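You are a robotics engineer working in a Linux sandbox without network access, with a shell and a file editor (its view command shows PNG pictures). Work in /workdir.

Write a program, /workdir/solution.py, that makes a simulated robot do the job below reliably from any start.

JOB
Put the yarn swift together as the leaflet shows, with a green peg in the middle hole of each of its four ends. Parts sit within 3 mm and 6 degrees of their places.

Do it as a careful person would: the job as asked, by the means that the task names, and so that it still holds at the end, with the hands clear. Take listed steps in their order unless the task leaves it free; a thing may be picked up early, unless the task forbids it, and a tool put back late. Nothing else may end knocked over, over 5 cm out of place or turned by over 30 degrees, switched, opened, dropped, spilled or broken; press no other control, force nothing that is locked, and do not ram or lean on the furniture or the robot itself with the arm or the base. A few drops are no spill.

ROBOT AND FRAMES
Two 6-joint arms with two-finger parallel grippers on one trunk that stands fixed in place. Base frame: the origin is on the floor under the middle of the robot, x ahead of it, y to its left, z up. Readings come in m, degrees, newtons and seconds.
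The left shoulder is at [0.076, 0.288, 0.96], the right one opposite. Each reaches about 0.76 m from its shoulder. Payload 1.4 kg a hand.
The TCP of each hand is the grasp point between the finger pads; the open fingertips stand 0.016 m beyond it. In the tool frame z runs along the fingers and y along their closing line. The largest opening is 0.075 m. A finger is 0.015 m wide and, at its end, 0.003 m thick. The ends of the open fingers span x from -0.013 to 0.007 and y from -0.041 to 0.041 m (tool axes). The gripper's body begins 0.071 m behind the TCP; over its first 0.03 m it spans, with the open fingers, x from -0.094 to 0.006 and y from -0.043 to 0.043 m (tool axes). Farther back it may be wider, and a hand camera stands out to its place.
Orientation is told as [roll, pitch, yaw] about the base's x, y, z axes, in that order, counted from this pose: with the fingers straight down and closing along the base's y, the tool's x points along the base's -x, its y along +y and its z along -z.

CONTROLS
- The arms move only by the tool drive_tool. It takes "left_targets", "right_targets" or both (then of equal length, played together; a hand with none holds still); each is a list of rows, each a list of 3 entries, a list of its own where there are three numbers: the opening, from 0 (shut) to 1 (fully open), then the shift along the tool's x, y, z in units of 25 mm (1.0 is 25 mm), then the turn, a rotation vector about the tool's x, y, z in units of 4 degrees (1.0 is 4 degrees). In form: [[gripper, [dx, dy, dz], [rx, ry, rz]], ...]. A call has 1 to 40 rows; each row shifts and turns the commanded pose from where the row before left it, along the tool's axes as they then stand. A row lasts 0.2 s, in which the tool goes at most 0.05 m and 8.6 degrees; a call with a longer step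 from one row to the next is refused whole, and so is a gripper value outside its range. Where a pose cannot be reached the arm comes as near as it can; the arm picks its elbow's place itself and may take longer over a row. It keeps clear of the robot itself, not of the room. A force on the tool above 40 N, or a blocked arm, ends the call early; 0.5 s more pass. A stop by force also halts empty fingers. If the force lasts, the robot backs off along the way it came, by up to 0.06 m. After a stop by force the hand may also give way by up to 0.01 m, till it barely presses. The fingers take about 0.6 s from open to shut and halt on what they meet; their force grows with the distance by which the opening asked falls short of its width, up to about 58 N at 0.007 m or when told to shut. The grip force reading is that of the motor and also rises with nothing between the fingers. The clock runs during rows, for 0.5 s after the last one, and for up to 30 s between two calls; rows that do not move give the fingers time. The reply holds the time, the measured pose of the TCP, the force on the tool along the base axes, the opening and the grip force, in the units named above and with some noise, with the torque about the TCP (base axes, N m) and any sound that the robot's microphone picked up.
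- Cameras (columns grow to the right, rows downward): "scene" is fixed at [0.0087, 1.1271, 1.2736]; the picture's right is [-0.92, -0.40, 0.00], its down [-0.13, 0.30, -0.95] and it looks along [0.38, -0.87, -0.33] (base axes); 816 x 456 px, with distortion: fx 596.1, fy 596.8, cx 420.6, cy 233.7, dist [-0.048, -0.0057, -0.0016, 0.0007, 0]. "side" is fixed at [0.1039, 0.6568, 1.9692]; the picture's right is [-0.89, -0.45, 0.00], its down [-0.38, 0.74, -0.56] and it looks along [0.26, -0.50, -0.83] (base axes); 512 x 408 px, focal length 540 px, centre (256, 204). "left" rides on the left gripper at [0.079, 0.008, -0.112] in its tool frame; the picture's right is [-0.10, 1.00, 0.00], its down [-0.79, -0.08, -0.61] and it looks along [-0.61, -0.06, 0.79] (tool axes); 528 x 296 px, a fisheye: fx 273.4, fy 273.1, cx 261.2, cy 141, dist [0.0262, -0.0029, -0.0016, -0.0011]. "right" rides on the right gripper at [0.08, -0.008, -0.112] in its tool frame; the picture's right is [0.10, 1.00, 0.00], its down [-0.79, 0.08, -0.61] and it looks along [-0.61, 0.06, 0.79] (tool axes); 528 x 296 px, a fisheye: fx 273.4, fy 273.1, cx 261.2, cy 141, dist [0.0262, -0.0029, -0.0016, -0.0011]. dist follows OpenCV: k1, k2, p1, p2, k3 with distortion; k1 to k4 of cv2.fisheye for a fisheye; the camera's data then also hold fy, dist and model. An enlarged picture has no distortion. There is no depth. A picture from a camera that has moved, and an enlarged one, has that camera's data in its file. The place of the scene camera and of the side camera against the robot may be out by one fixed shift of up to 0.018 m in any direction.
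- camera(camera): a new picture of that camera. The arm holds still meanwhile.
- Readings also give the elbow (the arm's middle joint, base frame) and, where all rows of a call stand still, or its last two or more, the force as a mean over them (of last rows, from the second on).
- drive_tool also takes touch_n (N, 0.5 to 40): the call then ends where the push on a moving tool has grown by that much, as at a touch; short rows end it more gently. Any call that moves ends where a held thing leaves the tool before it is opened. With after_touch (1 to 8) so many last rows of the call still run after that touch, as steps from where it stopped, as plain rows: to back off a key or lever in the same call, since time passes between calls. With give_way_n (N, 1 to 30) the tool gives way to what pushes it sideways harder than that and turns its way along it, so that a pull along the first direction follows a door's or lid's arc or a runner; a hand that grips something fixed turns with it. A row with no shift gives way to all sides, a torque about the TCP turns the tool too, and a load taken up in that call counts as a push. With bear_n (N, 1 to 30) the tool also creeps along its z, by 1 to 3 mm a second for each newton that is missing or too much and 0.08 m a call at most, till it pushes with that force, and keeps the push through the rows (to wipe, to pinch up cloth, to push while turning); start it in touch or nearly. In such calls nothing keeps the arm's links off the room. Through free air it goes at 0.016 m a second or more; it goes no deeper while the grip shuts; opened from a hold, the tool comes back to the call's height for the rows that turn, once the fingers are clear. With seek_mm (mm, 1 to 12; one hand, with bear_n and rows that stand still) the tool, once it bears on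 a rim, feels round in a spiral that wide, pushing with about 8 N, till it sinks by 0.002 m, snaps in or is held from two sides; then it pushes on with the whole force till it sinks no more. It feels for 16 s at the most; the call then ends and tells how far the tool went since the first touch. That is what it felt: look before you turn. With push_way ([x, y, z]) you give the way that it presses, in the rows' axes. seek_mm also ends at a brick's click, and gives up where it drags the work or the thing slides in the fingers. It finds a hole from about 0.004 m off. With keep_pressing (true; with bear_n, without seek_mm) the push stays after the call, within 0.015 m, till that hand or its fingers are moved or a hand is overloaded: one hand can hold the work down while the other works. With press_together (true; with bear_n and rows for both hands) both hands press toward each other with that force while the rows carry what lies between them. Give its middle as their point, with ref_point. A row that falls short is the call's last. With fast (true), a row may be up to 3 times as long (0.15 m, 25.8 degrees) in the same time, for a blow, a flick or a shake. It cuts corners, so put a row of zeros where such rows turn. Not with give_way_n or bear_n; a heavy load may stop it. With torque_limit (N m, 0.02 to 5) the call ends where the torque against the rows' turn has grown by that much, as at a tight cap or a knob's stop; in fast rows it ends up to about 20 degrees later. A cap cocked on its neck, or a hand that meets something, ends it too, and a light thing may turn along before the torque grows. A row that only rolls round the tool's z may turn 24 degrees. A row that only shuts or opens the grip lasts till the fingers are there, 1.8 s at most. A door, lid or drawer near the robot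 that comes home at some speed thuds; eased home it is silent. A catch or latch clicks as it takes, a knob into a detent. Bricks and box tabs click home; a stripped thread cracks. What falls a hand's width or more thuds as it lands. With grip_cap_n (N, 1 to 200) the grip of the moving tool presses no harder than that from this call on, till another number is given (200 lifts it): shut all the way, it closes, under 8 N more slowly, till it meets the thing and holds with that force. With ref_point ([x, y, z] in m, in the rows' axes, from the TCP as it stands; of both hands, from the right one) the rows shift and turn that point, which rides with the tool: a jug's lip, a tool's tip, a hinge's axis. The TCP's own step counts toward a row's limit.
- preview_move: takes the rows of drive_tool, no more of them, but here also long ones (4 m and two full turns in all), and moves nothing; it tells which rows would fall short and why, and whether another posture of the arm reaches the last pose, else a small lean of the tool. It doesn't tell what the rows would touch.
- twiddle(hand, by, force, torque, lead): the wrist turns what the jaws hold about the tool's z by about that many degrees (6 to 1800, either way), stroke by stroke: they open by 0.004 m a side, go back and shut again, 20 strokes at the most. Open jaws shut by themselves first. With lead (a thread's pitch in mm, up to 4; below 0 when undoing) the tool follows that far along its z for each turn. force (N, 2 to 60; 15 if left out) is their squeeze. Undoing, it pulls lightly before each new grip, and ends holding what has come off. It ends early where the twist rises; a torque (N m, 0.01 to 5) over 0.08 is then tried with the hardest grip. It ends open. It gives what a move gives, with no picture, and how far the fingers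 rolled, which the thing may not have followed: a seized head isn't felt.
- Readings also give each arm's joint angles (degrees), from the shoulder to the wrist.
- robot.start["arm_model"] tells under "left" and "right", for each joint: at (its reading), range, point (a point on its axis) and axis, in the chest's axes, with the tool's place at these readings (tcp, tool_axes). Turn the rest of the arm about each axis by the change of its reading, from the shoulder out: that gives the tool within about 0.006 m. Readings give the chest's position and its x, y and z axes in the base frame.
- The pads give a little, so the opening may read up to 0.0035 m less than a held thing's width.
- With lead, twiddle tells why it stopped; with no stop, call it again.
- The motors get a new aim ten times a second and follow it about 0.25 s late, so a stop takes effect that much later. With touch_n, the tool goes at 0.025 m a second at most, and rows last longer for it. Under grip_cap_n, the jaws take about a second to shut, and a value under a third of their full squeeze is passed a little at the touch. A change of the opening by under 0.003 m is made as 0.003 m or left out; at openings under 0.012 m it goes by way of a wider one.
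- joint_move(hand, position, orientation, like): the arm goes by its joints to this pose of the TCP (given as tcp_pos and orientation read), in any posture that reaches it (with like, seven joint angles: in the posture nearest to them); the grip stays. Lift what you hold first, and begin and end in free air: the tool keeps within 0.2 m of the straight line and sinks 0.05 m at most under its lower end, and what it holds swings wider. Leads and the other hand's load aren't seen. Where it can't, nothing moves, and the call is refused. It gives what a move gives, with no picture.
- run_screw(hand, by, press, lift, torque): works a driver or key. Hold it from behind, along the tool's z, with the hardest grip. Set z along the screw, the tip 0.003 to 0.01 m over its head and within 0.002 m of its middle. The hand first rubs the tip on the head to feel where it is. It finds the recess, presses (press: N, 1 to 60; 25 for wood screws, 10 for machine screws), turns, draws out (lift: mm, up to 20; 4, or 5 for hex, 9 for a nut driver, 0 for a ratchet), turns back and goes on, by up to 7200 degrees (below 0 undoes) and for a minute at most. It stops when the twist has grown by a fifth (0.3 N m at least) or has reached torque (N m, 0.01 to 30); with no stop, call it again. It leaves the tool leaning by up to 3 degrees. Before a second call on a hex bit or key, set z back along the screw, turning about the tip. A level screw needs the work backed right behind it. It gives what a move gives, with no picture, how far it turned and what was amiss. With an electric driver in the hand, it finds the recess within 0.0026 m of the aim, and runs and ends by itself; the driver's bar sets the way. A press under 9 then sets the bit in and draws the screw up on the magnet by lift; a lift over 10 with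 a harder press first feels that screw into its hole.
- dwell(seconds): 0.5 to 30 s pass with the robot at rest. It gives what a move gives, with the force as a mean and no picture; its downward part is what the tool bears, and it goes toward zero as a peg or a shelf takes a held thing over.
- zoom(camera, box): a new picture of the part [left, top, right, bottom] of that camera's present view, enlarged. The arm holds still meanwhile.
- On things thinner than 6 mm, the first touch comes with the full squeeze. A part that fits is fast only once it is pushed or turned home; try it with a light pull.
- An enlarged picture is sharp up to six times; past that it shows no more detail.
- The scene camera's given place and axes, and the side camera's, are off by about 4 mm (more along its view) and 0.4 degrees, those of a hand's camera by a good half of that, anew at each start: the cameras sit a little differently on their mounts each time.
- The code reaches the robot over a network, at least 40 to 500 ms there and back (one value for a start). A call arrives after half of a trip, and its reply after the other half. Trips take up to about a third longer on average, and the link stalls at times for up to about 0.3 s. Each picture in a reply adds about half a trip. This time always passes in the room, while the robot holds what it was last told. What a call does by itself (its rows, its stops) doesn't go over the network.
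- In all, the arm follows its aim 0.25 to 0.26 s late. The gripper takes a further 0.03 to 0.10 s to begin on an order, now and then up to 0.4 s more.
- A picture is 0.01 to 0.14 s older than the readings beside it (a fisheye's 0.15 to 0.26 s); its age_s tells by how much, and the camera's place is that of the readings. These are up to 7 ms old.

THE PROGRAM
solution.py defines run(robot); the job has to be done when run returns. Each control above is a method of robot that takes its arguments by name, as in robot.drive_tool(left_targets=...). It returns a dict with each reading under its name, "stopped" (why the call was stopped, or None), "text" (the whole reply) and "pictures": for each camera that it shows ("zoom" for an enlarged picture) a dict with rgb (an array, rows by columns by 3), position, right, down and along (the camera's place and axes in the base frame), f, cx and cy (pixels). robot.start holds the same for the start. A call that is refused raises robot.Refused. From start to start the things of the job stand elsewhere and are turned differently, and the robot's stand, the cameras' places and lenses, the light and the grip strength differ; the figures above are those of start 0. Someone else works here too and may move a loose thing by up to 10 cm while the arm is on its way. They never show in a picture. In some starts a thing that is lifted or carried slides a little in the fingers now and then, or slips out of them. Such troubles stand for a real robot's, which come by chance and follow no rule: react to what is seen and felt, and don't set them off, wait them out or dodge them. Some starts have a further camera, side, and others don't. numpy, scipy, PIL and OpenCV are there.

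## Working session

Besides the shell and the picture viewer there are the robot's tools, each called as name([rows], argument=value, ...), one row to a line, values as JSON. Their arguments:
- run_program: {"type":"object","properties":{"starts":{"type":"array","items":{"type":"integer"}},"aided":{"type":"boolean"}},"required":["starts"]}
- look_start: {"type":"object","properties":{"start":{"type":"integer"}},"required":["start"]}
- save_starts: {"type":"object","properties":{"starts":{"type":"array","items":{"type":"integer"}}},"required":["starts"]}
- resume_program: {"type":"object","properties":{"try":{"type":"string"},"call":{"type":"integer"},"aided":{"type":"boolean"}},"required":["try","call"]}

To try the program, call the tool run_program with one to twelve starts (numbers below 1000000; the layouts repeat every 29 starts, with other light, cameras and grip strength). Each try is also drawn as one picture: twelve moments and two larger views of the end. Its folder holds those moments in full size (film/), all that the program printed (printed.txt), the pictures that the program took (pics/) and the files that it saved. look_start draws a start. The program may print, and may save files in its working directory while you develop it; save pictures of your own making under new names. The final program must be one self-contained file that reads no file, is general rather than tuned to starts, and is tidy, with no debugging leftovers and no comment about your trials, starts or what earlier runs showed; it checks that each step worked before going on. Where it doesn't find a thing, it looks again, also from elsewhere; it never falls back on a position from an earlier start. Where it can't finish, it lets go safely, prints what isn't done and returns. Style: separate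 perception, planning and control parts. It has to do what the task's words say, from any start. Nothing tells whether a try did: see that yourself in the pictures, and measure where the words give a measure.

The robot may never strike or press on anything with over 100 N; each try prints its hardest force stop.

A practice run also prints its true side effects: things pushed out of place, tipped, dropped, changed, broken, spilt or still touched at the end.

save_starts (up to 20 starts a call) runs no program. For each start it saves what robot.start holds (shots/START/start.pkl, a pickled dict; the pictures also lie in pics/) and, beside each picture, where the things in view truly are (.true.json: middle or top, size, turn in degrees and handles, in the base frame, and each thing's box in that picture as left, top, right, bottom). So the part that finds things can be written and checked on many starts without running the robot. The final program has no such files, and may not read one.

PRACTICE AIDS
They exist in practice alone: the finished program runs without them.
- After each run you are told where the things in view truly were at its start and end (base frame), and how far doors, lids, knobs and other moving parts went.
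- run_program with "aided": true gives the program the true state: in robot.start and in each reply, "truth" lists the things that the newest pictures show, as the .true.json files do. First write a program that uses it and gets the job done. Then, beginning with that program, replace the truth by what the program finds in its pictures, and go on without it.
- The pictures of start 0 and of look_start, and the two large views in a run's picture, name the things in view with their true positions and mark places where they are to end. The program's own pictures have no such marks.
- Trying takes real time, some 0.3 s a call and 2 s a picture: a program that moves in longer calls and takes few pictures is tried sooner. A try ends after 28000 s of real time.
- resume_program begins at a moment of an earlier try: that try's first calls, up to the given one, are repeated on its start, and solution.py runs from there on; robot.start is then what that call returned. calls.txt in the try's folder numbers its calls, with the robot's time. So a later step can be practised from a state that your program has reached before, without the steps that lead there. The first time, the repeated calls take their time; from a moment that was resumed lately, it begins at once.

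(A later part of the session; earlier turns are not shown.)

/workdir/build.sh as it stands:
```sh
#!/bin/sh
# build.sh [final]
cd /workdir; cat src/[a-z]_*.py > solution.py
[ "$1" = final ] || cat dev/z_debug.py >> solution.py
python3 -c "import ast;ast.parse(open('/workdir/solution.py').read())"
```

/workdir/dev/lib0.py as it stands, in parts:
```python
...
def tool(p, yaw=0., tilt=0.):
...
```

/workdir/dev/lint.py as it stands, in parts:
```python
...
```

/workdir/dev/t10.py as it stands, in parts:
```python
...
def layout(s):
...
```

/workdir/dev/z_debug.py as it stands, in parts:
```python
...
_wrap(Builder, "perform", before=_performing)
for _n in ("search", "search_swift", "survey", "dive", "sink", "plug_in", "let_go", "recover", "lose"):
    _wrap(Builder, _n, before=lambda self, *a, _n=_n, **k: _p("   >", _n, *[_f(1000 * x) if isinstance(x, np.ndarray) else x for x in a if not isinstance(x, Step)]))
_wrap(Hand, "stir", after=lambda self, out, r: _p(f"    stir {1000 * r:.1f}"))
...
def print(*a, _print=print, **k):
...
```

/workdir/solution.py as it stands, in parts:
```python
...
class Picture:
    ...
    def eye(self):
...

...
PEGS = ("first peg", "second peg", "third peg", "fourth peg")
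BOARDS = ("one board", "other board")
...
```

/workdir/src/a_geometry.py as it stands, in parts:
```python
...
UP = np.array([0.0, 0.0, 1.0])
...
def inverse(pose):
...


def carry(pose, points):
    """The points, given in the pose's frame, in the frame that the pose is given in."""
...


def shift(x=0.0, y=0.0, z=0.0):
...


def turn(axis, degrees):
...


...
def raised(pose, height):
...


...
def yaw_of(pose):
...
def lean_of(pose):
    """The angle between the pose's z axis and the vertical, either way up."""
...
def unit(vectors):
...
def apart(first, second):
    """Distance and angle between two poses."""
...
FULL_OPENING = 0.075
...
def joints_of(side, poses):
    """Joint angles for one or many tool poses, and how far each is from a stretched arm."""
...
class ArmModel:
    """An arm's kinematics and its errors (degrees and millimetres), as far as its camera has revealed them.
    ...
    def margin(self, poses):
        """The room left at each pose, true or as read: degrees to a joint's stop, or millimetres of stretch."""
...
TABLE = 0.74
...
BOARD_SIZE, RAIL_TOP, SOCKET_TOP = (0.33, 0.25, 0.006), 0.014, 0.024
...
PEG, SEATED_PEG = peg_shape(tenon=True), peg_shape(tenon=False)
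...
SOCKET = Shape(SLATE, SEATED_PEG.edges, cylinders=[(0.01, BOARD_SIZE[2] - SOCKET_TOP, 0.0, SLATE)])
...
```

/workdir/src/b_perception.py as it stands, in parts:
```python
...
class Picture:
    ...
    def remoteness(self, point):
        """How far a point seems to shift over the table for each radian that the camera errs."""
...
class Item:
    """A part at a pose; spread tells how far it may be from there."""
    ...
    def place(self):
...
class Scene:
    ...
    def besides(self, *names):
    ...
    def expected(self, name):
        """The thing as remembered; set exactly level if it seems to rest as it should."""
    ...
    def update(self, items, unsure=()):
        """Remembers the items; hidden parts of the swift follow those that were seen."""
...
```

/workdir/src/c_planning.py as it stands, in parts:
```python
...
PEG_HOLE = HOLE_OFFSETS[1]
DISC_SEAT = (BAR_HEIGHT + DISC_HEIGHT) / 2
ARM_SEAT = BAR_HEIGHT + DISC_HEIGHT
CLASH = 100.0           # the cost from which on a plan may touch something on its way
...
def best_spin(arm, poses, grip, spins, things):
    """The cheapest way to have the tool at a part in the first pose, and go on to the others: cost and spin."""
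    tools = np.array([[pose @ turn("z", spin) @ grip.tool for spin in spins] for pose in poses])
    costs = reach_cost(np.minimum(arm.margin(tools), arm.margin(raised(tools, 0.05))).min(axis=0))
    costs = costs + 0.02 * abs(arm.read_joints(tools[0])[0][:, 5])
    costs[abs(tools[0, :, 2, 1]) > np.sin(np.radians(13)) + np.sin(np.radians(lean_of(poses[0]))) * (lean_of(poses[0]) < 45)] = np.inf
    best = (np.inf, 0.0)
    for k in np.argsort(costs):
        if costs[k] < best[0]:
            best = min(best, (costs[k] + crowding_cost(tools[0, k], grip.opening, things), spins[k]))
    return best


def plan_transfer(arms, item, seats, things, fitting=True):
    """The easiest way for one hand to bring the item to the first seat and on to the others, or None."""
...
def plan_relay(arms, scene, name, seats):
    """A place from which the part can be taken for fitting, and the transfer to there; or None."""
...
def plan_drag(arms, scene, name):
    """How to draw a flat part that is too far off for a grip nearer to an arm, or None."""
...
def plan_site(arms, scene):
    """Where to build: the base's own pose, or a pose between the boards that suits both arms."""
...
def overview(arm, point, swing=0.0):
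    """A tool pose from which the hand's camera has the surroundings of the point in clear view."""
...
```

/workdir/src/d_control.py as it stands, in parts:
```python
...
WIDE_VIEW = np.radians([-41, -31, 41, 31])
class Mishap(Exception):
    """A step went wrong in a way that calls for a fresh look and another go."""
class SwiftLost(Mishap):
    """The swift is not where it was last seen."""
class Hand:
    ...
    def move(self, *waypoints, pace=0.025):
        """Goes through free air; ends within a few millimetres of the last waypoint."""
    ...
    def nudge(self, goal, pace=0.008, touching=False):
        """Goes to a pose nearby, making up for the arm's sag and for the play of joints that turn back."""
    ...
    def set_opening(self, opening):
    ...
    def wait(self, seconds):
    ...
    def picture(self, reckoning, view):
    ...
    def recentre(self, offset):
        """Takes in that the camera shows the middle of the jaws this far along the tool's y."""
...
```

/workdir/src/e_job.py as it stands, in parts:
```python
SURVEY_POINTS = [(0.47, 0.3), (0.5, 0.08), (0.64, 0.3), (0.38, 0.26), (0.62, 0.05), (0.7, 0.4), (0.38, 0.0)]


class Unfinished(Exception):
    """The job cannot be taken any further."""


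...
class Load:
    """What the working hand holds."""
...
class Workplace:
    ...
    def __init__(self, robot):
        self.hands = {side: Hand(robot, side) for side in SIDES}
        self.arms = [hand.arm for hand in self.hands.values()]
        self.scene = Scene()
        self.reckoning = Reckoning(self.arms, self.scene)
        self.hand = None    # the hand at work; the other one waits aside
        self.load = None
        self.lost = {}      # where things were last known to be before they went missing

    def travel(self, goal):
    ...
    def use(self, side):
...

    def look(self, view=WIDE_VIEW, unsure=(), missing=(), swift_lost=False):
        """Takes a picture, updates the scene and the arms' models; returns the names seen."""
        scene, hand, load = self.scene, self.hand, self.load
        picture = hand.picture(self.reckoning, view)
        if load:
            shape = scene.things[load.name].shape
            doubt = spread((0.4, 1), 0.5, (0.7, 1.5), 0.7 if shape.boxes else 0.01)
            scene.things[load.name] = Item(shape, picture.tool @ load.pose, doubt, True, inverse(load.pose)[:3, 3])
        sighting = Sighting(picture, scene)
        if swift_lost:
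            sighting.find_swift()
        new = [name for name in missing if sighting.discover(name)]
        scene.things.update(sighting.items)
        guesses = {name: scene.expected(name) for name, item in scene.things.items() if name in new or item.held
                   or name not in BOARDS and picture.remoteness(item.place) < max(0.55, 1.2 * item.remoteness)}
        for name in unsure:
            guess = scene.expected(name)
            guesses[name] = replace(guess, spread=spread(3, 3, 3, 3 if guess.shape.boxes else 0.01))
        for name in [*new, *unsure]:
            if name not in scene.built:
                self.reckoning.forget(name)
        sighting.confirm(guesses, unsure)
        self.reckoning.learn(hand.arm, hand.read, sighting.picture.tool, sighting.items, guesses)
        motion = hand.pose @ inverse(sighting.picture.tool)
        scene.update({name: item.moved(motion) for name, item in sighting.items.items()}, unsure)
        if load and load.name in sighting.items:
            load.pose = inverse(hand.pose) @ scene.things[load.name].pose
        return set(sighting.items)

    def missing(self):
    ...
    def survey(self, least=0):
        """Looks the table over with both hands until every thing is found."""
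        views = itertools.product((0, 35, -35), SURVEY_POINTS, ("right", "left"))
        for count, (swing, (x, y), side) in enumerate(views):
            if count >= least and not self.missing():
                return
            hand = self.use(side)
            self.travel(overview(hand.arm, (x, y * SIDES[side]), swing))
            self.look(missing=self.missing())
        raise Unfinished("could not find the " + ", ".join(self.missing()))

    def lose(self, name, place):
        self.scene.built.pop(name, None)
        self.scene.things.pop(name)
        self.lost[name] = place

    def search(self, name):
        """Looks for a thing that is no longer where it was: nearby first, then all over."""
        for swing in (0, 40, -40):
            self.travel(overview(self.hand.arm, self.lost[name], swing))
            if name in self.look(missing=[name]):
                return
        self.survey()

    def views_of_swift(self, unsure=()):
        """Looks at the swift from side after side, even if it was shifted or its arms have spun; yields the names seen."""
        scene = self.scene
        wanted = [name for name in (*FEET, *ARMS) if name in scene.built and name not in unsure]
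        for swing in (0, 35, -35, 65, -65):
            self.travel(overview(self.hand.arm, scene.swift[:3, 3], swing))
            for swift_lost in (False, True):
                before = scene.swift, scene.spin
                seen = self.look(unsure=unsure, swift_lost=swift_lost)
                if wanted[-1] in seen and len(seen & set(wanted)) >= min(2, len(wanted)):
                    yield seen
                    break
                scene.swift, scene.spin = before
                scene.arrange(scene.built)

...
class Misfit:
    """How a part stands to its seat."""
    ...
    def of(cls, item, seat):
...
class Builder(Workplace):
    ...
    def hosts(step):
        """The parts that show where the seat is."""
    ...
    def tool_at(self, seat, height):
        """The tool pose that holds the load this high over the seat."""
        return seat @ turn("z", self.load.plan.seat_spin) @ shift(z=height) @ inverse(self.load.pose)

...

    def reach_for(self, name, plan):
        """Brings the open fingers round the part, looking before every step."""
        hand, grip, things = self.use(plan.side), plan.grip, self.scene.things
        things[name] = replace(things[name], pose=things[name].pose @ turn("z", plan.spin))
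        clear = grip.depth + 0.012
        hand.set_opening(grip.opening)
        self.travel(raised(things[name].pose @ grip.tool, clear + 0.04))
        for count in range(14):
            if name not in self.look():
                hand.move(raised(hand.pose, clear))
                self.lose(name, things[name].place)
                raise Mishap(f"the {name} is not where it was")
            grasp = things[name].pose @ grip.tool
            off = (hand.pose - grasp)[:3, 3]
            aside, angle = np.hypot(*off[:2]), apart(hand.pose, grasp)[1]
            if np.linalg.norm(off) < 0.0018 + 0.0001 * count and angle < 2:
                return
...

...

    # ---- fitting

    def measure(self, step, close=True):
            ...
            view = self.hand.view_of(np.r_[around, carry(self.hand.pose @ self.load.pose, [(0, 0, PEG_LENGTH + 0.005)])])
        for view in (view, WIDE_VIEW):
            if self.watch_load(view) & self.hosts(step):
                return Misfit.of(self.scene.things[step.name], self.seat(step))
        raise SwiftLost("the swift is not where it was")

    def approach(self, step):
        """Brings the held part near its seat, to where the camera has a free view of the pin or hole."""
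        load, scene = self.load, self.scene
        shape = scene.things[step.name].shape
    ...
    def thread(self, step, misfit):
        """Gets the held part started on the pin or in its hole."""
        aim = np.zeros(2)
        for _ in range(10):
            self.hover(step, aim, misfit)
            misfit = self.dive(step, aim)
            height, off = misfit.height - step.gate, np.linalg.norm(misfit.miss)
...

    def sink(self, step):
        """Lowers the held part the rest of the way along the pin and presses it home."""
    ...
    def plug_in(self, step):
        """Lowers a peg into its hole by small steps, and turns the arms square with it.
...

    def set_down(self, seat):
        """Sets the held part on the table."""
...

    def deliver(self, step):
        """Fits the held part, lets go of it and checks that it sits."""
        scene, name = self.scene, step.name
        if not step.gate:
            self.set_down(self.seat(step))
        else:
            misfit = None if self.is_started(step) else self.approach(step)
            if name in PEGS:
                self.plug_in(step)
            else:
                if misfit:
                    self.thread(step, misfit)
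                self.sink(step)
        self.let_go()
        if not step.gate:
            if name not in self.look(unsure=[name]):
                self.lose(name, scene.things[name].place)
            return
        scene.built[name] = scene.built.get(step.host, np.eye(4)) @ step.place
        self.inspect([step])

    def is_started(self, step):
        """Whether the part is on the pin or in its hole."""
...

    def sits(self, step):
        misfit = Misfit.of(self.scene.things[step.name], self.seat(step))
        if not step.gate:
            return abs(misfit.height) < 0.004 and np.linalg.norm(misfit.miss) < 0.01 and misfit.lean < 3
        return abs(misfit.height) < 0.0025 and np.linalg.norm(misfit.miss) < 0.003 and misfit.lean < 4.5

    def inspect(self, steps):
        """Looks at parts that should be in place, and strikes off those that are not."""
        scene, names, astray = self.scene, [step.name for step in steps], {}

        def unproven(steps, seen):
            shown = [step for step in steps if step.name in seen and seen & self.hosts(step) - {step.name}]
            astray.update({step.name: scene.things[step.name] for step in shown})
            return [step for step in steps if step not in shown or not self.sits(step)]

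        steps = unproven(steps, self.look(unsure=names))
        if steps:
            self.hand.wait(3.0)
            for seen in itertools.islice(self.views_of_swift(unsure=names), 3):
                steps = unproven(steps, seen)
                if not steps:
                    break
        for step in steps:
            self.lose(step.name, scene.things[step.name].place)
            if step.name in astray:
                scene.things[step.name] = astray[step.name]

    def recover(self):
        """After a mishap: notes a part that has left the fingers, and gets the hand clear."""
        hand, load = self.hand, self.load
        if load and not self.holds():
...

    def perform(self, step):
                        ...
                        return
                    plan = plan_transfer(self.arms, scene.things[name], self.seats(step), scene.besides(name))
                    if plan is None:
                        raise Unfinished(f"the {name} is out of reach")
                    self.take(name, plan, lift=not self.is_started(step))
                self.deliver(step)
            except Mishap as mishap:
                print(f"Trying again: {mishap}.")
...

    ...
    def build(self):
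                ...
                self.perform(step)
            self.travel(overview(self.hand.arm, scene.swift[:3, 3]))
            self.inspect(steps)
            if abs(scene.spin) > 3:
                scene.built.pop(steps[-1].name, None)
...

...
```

```bash
cd /workdir; cat > dev/ed.py <<'EOF'
def edit(p, pairs):
    p='/workdir/src/'+p; s=open(p).read()
    for a,b in pairs:
        assert s.count(a)==1,(p,s.count(a),a[:70])
        s=s.replace(a,b)
    open(p,'w').write(s)
def between(p,start,end,new):
    p='/workdir/src/'+p; s=open(p).read(); a=s.index(start); b=s.index(end,a) if end else len(s)
    open(p,'w').write(s[:a]+new+s[b:])
EOF
cd dev; python3 - <<'EOF'
from ed import *
between('c_planning.py','    costs[abs(tools[0, :, 2, 1])','    best = (np.inf, 0.0)','''    costs[tools[0, :, 2, 3] - abs(tools[0, :, 2, 1]) * grip.opening < TABLE] = np.inf
''')
between('e_job.py','SURVEY_POINTS','class Unfinished','''SURVEY_POINTS = [(0.45, 0.3), (0.45, 0.03), (0.58, 0.32), (0.72, 0.4), (0.6, 0.05), (0.36, 0.28), (0.33, 0.03)]


''')
edit('e_job.py',[
('''        self.lost = {}      # where things were last known to be before they went missing
''',''),
('''    def look(self, view=WIDE_VIEW, unsure=(), missing=(), swift_lost=False):
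        """Takes a picture, updates the scene and the arms' models; returns the names seen."""''',
'''    def look(self, view=WIDE_VIEW, unsure=(), missing=(), swift_lost=False, far=False):
        """Takes a picture, updates the scene and the arms' models; returns the names seen.

        Unless it looks far, it leaves out distant things that were once seen from nearer.
        """'''),
('''        guesses = {name: scene.expected(name) for name, item in scene.things.items() if name in new or item.held
                   or name not in BOARDS and picture.remoteness(item.place) < max(0.55, 1.2 * item.remoteness)}
''','''        limit = FARTHEST_VIEW if far else 0.55
        guesses = {name: scene.expected(name) for name, item in scene.things.items() if name in new or item.held
                   or name not in BOARDS and picture.remoteness(item.place) < max(limit, 1.2 * item.remoteness)}
'''),
('self.look(missing=self.missing())','self.look(missing=self.missing(), far=True)'),
('        self.lost[name] = place','        self.scene.lost[name] = place'),
('overview(self.hand.arm, self.lost[name], swing)','overview(self.hand.arm, self.scene.lost[name], swing)'),
('if name in self.look(missing=[name]):','if name in self.look(missing=[name], far=True):'),
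('seen = self.look(unsure=unsure, swift_lost=swift_lost)','seen = self.look(unsure=unsure, swift_lost=swift_lost, far=True)'),
('''        return seat @ turn("z", self.load.plan.seat_spin) @ shift(z=height) @ inverse(self.load.pose)''',
 '''        return raised(seat, height) @ turn("z", self.load.plan.seat_spin) @ inverse(self.load.pose)'''),
])
between('e_job.py','    def reach_for(self','    # ---- fitting','''    def spot_again(self, name):
        """Makes sure that a thing is still where the hand is going."""
        if name not in self.look():
            self.hand.move(raised(self.hand.pose, 0.03))
            self.lose(name, self.scene.things[name].place)
            raise Mishap(f"the {name} is not where it was")

    def reach_for(self, name, plan):
        """Brings the open fingers round the part, looking before every step."""
        hand, grip, things = self.use(plan.side), plan.grip, self.scene.things
        things[name] = replace(things[name], pose=things[name].pose @ turn("z", plan.spin))
        clear, lined_up = grip.depth + 0.012, False
        hand.set_opening(grip.opening)
        self.travel(raised(things[name].pose @ grip.tool, clear + 0.04))
        for count in range(16):
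            if lined_up:
                self.look()     # from this low the part may be hard to make out
            else:
                self.spot_again(name)
            grasp = things[name].pose @ grip.tool
            off = (hand.pose - grasp)[:3, 3]
            aside, angle = np.hypot(*off[:2]), apart(hand.pose, grasp)[1]
            if np.linalg.norm(off) < 0.0018 + 0.0002 * count and angle < 2 + 0.1 * count:
                return
            if aside > 0.015 and off[2] < clear - 0.005:
                hand.nudge(raised(hand.pose, clear - off[2]))
            lined_up = off[2] < clear + 0.01 and aside < 0.0045 and angle < 4
            hand.nudge(raised(grasp, 0.0 if lined_up else clear))
        raise Mishap(f"the hand did not get to the {name}")

    def take(self, name, plan, lift=True):
        self.reach_for(name, plan)
        hand, scene = self.hand, self.scene
        item = scene.things[name]
        load = Load(name, plan, inverse(hand.pose) @ item.pose, hand.pose)
        hand.set_opening(0.0)
        if abs(hand.opening - plan.grip.width) > 0.005:
            hand.set_opening(plan.grip.opening)
            raise Mishap(f"the fingers did not close on the {name}")
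        self.load = load
        if item.shape is SEATED_PEG:
            scene.things[name] = replace(item, shape=PEG)
            scene.sockets += [Item(SOCKET, item.pose)] * (item.place[2] < TABLE + SOCKET_TOP + 0.005)
        if lift:
            hand.move(raised(hand.pose, 0.04), pace=0.008)
        if name in self.watch_load():
            offset = carry(load.pose, plan.grip.tool[:3, 3])[1]
            hand.recentre(offset)
            load.pose = shift(y=-offset) @ load.pose

    def holds(self):
        return self.hand.opening > self.load.plan.grip.width - 0.008

    def watch_load(self, view=WIDE_VIEW):
        """Looks at the held part and what is around it; returns the names seen."""
        if not self.holds():
            raise Mishap(f"the {self.load.name} has slipped out")
        return self.look(view)

    def let_go(self):
        hand, name, grip, things = self.hand, self.load.name, self.load.plan.grip, self.scene.things
        shape, pose = things[name].shape, hand.pose @ self.load.pose
        things[name] = Item(SEATED_PEG if shape is PEG and lean_of(pose) < 45 else shape, pose)
        self.load = None
        hand.set_opening(grip.opening)
        hand.move(raised(hand.pose, grip.depth + 0.04), pace=0.012)

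    def set_down(self, place):
        """Sets the held part on the table, lets go of it and sees where it has come to rest."""
        name = self.load.name
        self.travel(self.tool_at(place, 0.03))
        for _ in range(6):
            self.watch_load()
            height = self.scene.things[name].place[2] - place[2, 3]
            if height < 0.0015:
                break
            self.hand.nudge(self.tool_at(place, 0.004 if height > 0.015 else -0.002))
        self.let_go()
        if name not in self.look(unsure=[name]):
            self.lose(name, place[:3, 3])

    def drag(self, name, plan):
        """Draws a flat part nearer with the shut fingertips."""
        hand, things = self.use(plan.side), self.scene.things

        def touch(height):
            return shift(*things[name].place + height * UP) @ plan.tool

        hand.set_opening(0.0)
        self.travel(touch(0.06))
        for height in (0.02, 0.006, 0.005):
            self.look()
            hand.nudge(touch(height))
        hand.nudge(touch(-0.007))
        hand.nudge(shift(*plan.way) @ touch(-0.007), touching=True)
        hand.move(raised(hand.pose, 0.05), pace=0.012)
        hand.set_opening(FULL_OPENING)
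        self.lose(name, things[name].place + plan.way)

    def fetch(self, step):
        """Takes a part for fitting or, if it lies badly for that, brings it to lie better."""
        name, scene, seats, started = step.name, self.scene, self.seats(step), self.is_started(step)
        plan = plan_transfer(self.arms, scene.things[name], seats, scene.besides(name))
        if not started and (not plan or plan.cost > CLASH):
            relay = plan_relay(self.arms, scene, name, seats)
            if relay:
                self.take(name, relay[1])
                return self.set_down(relay[0])
        if plan:
            return self.take(name, plan, lift=not started)
        drag = plan_drag(self.arms, scene, name)
        if not drag:
            raise Unfinished(f"the {name} is out of reach")
        self.drag(name, drag)

''')
edit('e_job.py',[
('''        for view in (view, WIDE_VIEW):
            if self.watch_load(view) & self.hosts(step):
                return Misfit.of(self.scene.things[step.name], self.seat(step))
        raise SwiftLost("the swift is not where it was")
''','''        for view in (view, WIDE_VIEW):
            seen = self.watch_load(view)
            if step.name in seen and seen & self.hosts(step):
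                return Misfit.of(self.scene.things[step.name], self.seat(step))
        if step.name in seen:
            raise SwiftLost("the swift is not where it was")
        raise Mishap(f"the {step.name} cannot be made out between the fingers")
'''),
])
between('e_job.py','    def set_down(self, seat):','    def is_started(','''    def deliver(self, step):
        """Fits the held part, lets go of it and checks that it sits."""
        scene, name = self.scene, step.name
        if not step.gate:
            return self.set_down(self.seat(step))
        misfit = None if self.is_started(step) else self.approach(step)
        try:
            if name in PEGS:
                self.plug_in(step)
            else:
                if misfit:
                    self.thread(step, misfit)
                self.sink(step)
        except Mishap:
            if not self.is_started(step):   # once it is in, pulling it out again could upset the swift
                raise
        self.let_go()
        scene.built[name] = scene.built.get(step.host, np.eye(4)) @ step.place
        self.inspect([step], self.look(unsure=[name]))

''')
between('e_job.py','    def sits(self, step):','    def recover(self)','''    def sits(self, step):
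        item, seat = self.scene.things[step.name], self.seat(step)
        misfit = Misfit.of(item, seat)
        if not step.gate:
            return abs(misfit.height) < 0.004 and np.linalg.norm(misfit.miss) < 0.01 and misfit.lean < 3
        off, sight = item.place - seat[:3, 3], unit(item.place - (self.hand.pose @ self.hand.mount)[:3, 3])
        return np.linalg.norm(off - 0.5 * (off @ sight) * sight) < 0.0027 and misfit.lean < 4.5

    def inspect(self, steps, seen=frozenset()):
        """Looks at parts that should be in place, unless they were just seen there; strikes off those that are not."""
        scene, astray = self.scene, {}

        def unproven(steps, seen):
            shown = [step for step in steps if step.name in seen and seen & self.hosts(step) - {step.name}]
            astray.update({step.name: scene.things[step.name] for step in shown})
            return [step for step in steps if step not in shown or not self.sits(step)]

        steps = unproven(steps, seen)
        if steps:
            self.hand.wait(3.0)
            for seen in itertools.islice(self.views_of_swift(unsure=[step.name for step in steps]), 3):
                steps = unproven(steps, seen)
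                if not steps:
                    break
        for step in steps:
            self.lose(step.name, scene.things[step.name].place)
            if step.name in astray:
                scene.things[step.name] = astray[step.name]

''')
edit('e_job.py',[
('''                    plan = plan_transfer(self.arms, scene.things[name], self.seats(step), scene.besides(name))
                    if plan is None:
                        raise Unfinished(f"the {name} is out of reach")
                    self.take(name, plan, lift=not self.is_started(step))
                self.deliver(step)
''','''                    self.fetch(step)
                if self.load:
                    self.deliver(step)
'''),
('''        for _ in range(10):
            try:
                if swift_lost:''','''        for _ in range(12):
            try:
                if swift_lost:'''),
('''            self.travel(overview(self.hand.arm, scene.swift[:3, 3]))
            self.inspect(steps)
''','''            self.inspect(steps)
'''),
])
EOF
cd ..; sed -i 's/for _n in ("search", "search_swift", "survey", "dive", "sink", "plug_in", "let_go", "recover", "lose"):/for _n in ("search", "search_swift", "survey", "dive", "sink", "plug_in", "let_go", "recover", "lose", "drag", "set_down"):/; s/\[_f(1000 \* x) if isinstance(x, np.ndarray) else x for x in a if not isinstance(x, Step)\]/[_f(1000 * (x[:3, 3] if x.ndim == 2 else x)) if isinstance(x, np.ndarray) else _f(1000 * x.way) + _f(lean_of(x.tool)) if isinstance(x, Drag) else x for x in a if not isinstance(x, Step)]/' dev/z_debug.py
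./build.sh; python3 dev/lint.py; cd dev; cat > t45.py <<'EOF'
from t10 import *
arms=[ArmModel('left'),ArmModel('right')]
for s in map(int,sys.argv[1:]) if sys.argv[1:] else range(19):
    sc=layout(s); t0=time.time()
    W=plan_site(arms,sc); b=sc.things['base']
    out='%2d %.1fs base %.2f %.2f %4.0f -> '%(s,time.time()-t0,*b.place[:2],yaw_of(b.pose))+('stay' if W is b.pose else '%.2f %.2f %4.0f'%(*W[:2,3],yaw_of(W)))
    steps=([('base',W)] if W is not b.pose else [])+[('cross foot',W@turn('z',90)),('disc',W@shift(z=DISC_SEAT)),('lower arm',W@shift(z=ARM_SEAT)),('upper arm',W@shift(z=ARM_SEAT)@turn('z',90))]+[(p,W@turn('z',90*k)@shift(PEG_HOLE,0,ARM_SEAT+0.009)) for k,p in enumerate(PEGS)]
    for n,seat in steps:
      for _ in range(5):
        it=sc.things[n]; p=plan_transfer(arms,it,[seat],sc.besides(n))
        if not p or p.cost>CLASH:
            t0=time.time(); r=plan_relay(arms,sc,n,[seat])
            if r: out+=' | relay %.0fs %s%.0f m%.0f c%.0f to %.2f %.2f'%(time.time()-t0,r[1].side[0],lean_of(r[1].grip.tool),arms[r[1].side=='right'].margin(it.pose@turn('z',r[1].spin)@r[1].grip.tool),r[1].cost,*r[0][:2,3]); it.pose=r[0]; continue
        if not p:
            d=plan_drag(arms,sc,n)
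            if not d: out+=' | %s NONE'%n; break
            out+=' | drag %s tilt %.0f m%.0f %s'%(d.way[:2].round(3),lean_of(d.tool),arms[1].margin(shift(*it.place)@d.tool),joints_of('right',shift(*it.place)@d.tool)[0].round()); it.pose=shift(*d.way)@it.pose; continue
        a=arms[p.side=='right']
        out+=' | %s %s%.0f m%.0f/%.0f c%.0f'%(n[:2],p.side[0],lean_of(p.grip.tool),a.margin(it.pose@turn('z',p.spin)@p.grip.tool),a.margin(seat@turn('z',p.seat_spin)@p.grip.tool),p.cost) if p.cost>15 or n=='disc' else ''
        break
      it.pose=seat
    print(out,flush=True)
EOF
python3 t45.py
```

```text
unused: []
 0 1.3s base 0.49 -0.01  -12 -> 0.45 -0.09    0 | di r28 m20/66 c42
 1 1.1s base 0.44 -0.06  149 -> 0.39 -0.01  105 | di r15 m49/58 c20
 2 0.6s base 0.54 0.05   13 -> 0.45 0.08    0 | di r22 m56/47 c23
 3 0.7s base 0.55 0.17    5 -> 0.47 0.05    0 | relay 2s r42 m47 c13 to 0.54 -0.03 | di r22 m40/52 c21
 4 0.7s base 0.54 0.04   62 -> 0.51 -0.04    0 | relay 2s r47 m28 c22 to 0.58 -0.15 | di r22 m48/56 c20
 5 0.6s base 0.48 -0.22 -175 -> 0.44 -0.06   15 | drag [-0.08  0.05] tilt 52 m17 [-15.  79.  44.   5.   3. -58.] | relay 2s r42 m43 c12 to 0.54 -0.19 | di r15 m51/55 c19
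 6 0.6s base 0.49 0.05  -37 -> 0.41 0.06    0 | di r22 m46/61 c20
 7 1.7s base 0.49 0.07   46 -> 0.36 0.02   90 | di r15 m51/59 c20
 8 0.6s base 0.38 0.01  123 -> stay | di r15 m52/54 c20
 9 0.8s base 0.41 -0.04  162 -> 0.42 0.02  105 | di r28 m37/74 c38
10 0.5s base 0.35 -0.06  -98 -> stay | di r15 m51/62 c19
11 0.7s base 0.57 -0.04 -118 -> 0.51 -0.04    0 | drag [-0.04  0.04] tilt 56 m20 [-11.  79.  46.  -1.   3. -58.] | relay 1s r47 m16 c35 to 0.58 -0.15 | di r22 m48/56 c20
12 0.6s base 0.44 0.04   10 -> stay | di r28 m53/70 c22
13 0.5s base 0.45 0.01    0 -> stay | di r28 m50/73 c36
14 0.6s base 0.50 0.04  -12 -> 0.45 0.08    0 | relay 4s r42 m50 c13 to 0.38 0.17 | di l15 m53/56 c19
15 0.7s base 0.46 0.05   34 -> 0.41 -0.01   15 | di r28 m14/68 c52
16 0.7s base 0.47 0.01 -158 -> 0.36 0.02   90 | di r22 m54/71 c20
17 0.7s base 0.60 0.08  -75 -> 0.44 0.08    0 | di r28 m13/64 c56
18 0.9s base 0.51 0.09  123 -> 0.41 0.06  120 | di r15 m46/45 c20
```

```bash
cd /workdir; ./build.sh; python3 dev/lint.py; wc -l src/*.py; ls runs | tail -5
```

```text
unused: []
   407 src/a_geometry.py
   772 src/b_perception.py
   243 src/c_planning.py
   137 src/d_control.py
   554 src/e_job.py
  2113 total
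032_start35
032_start36
032_start37
032_start38
033_start10
```

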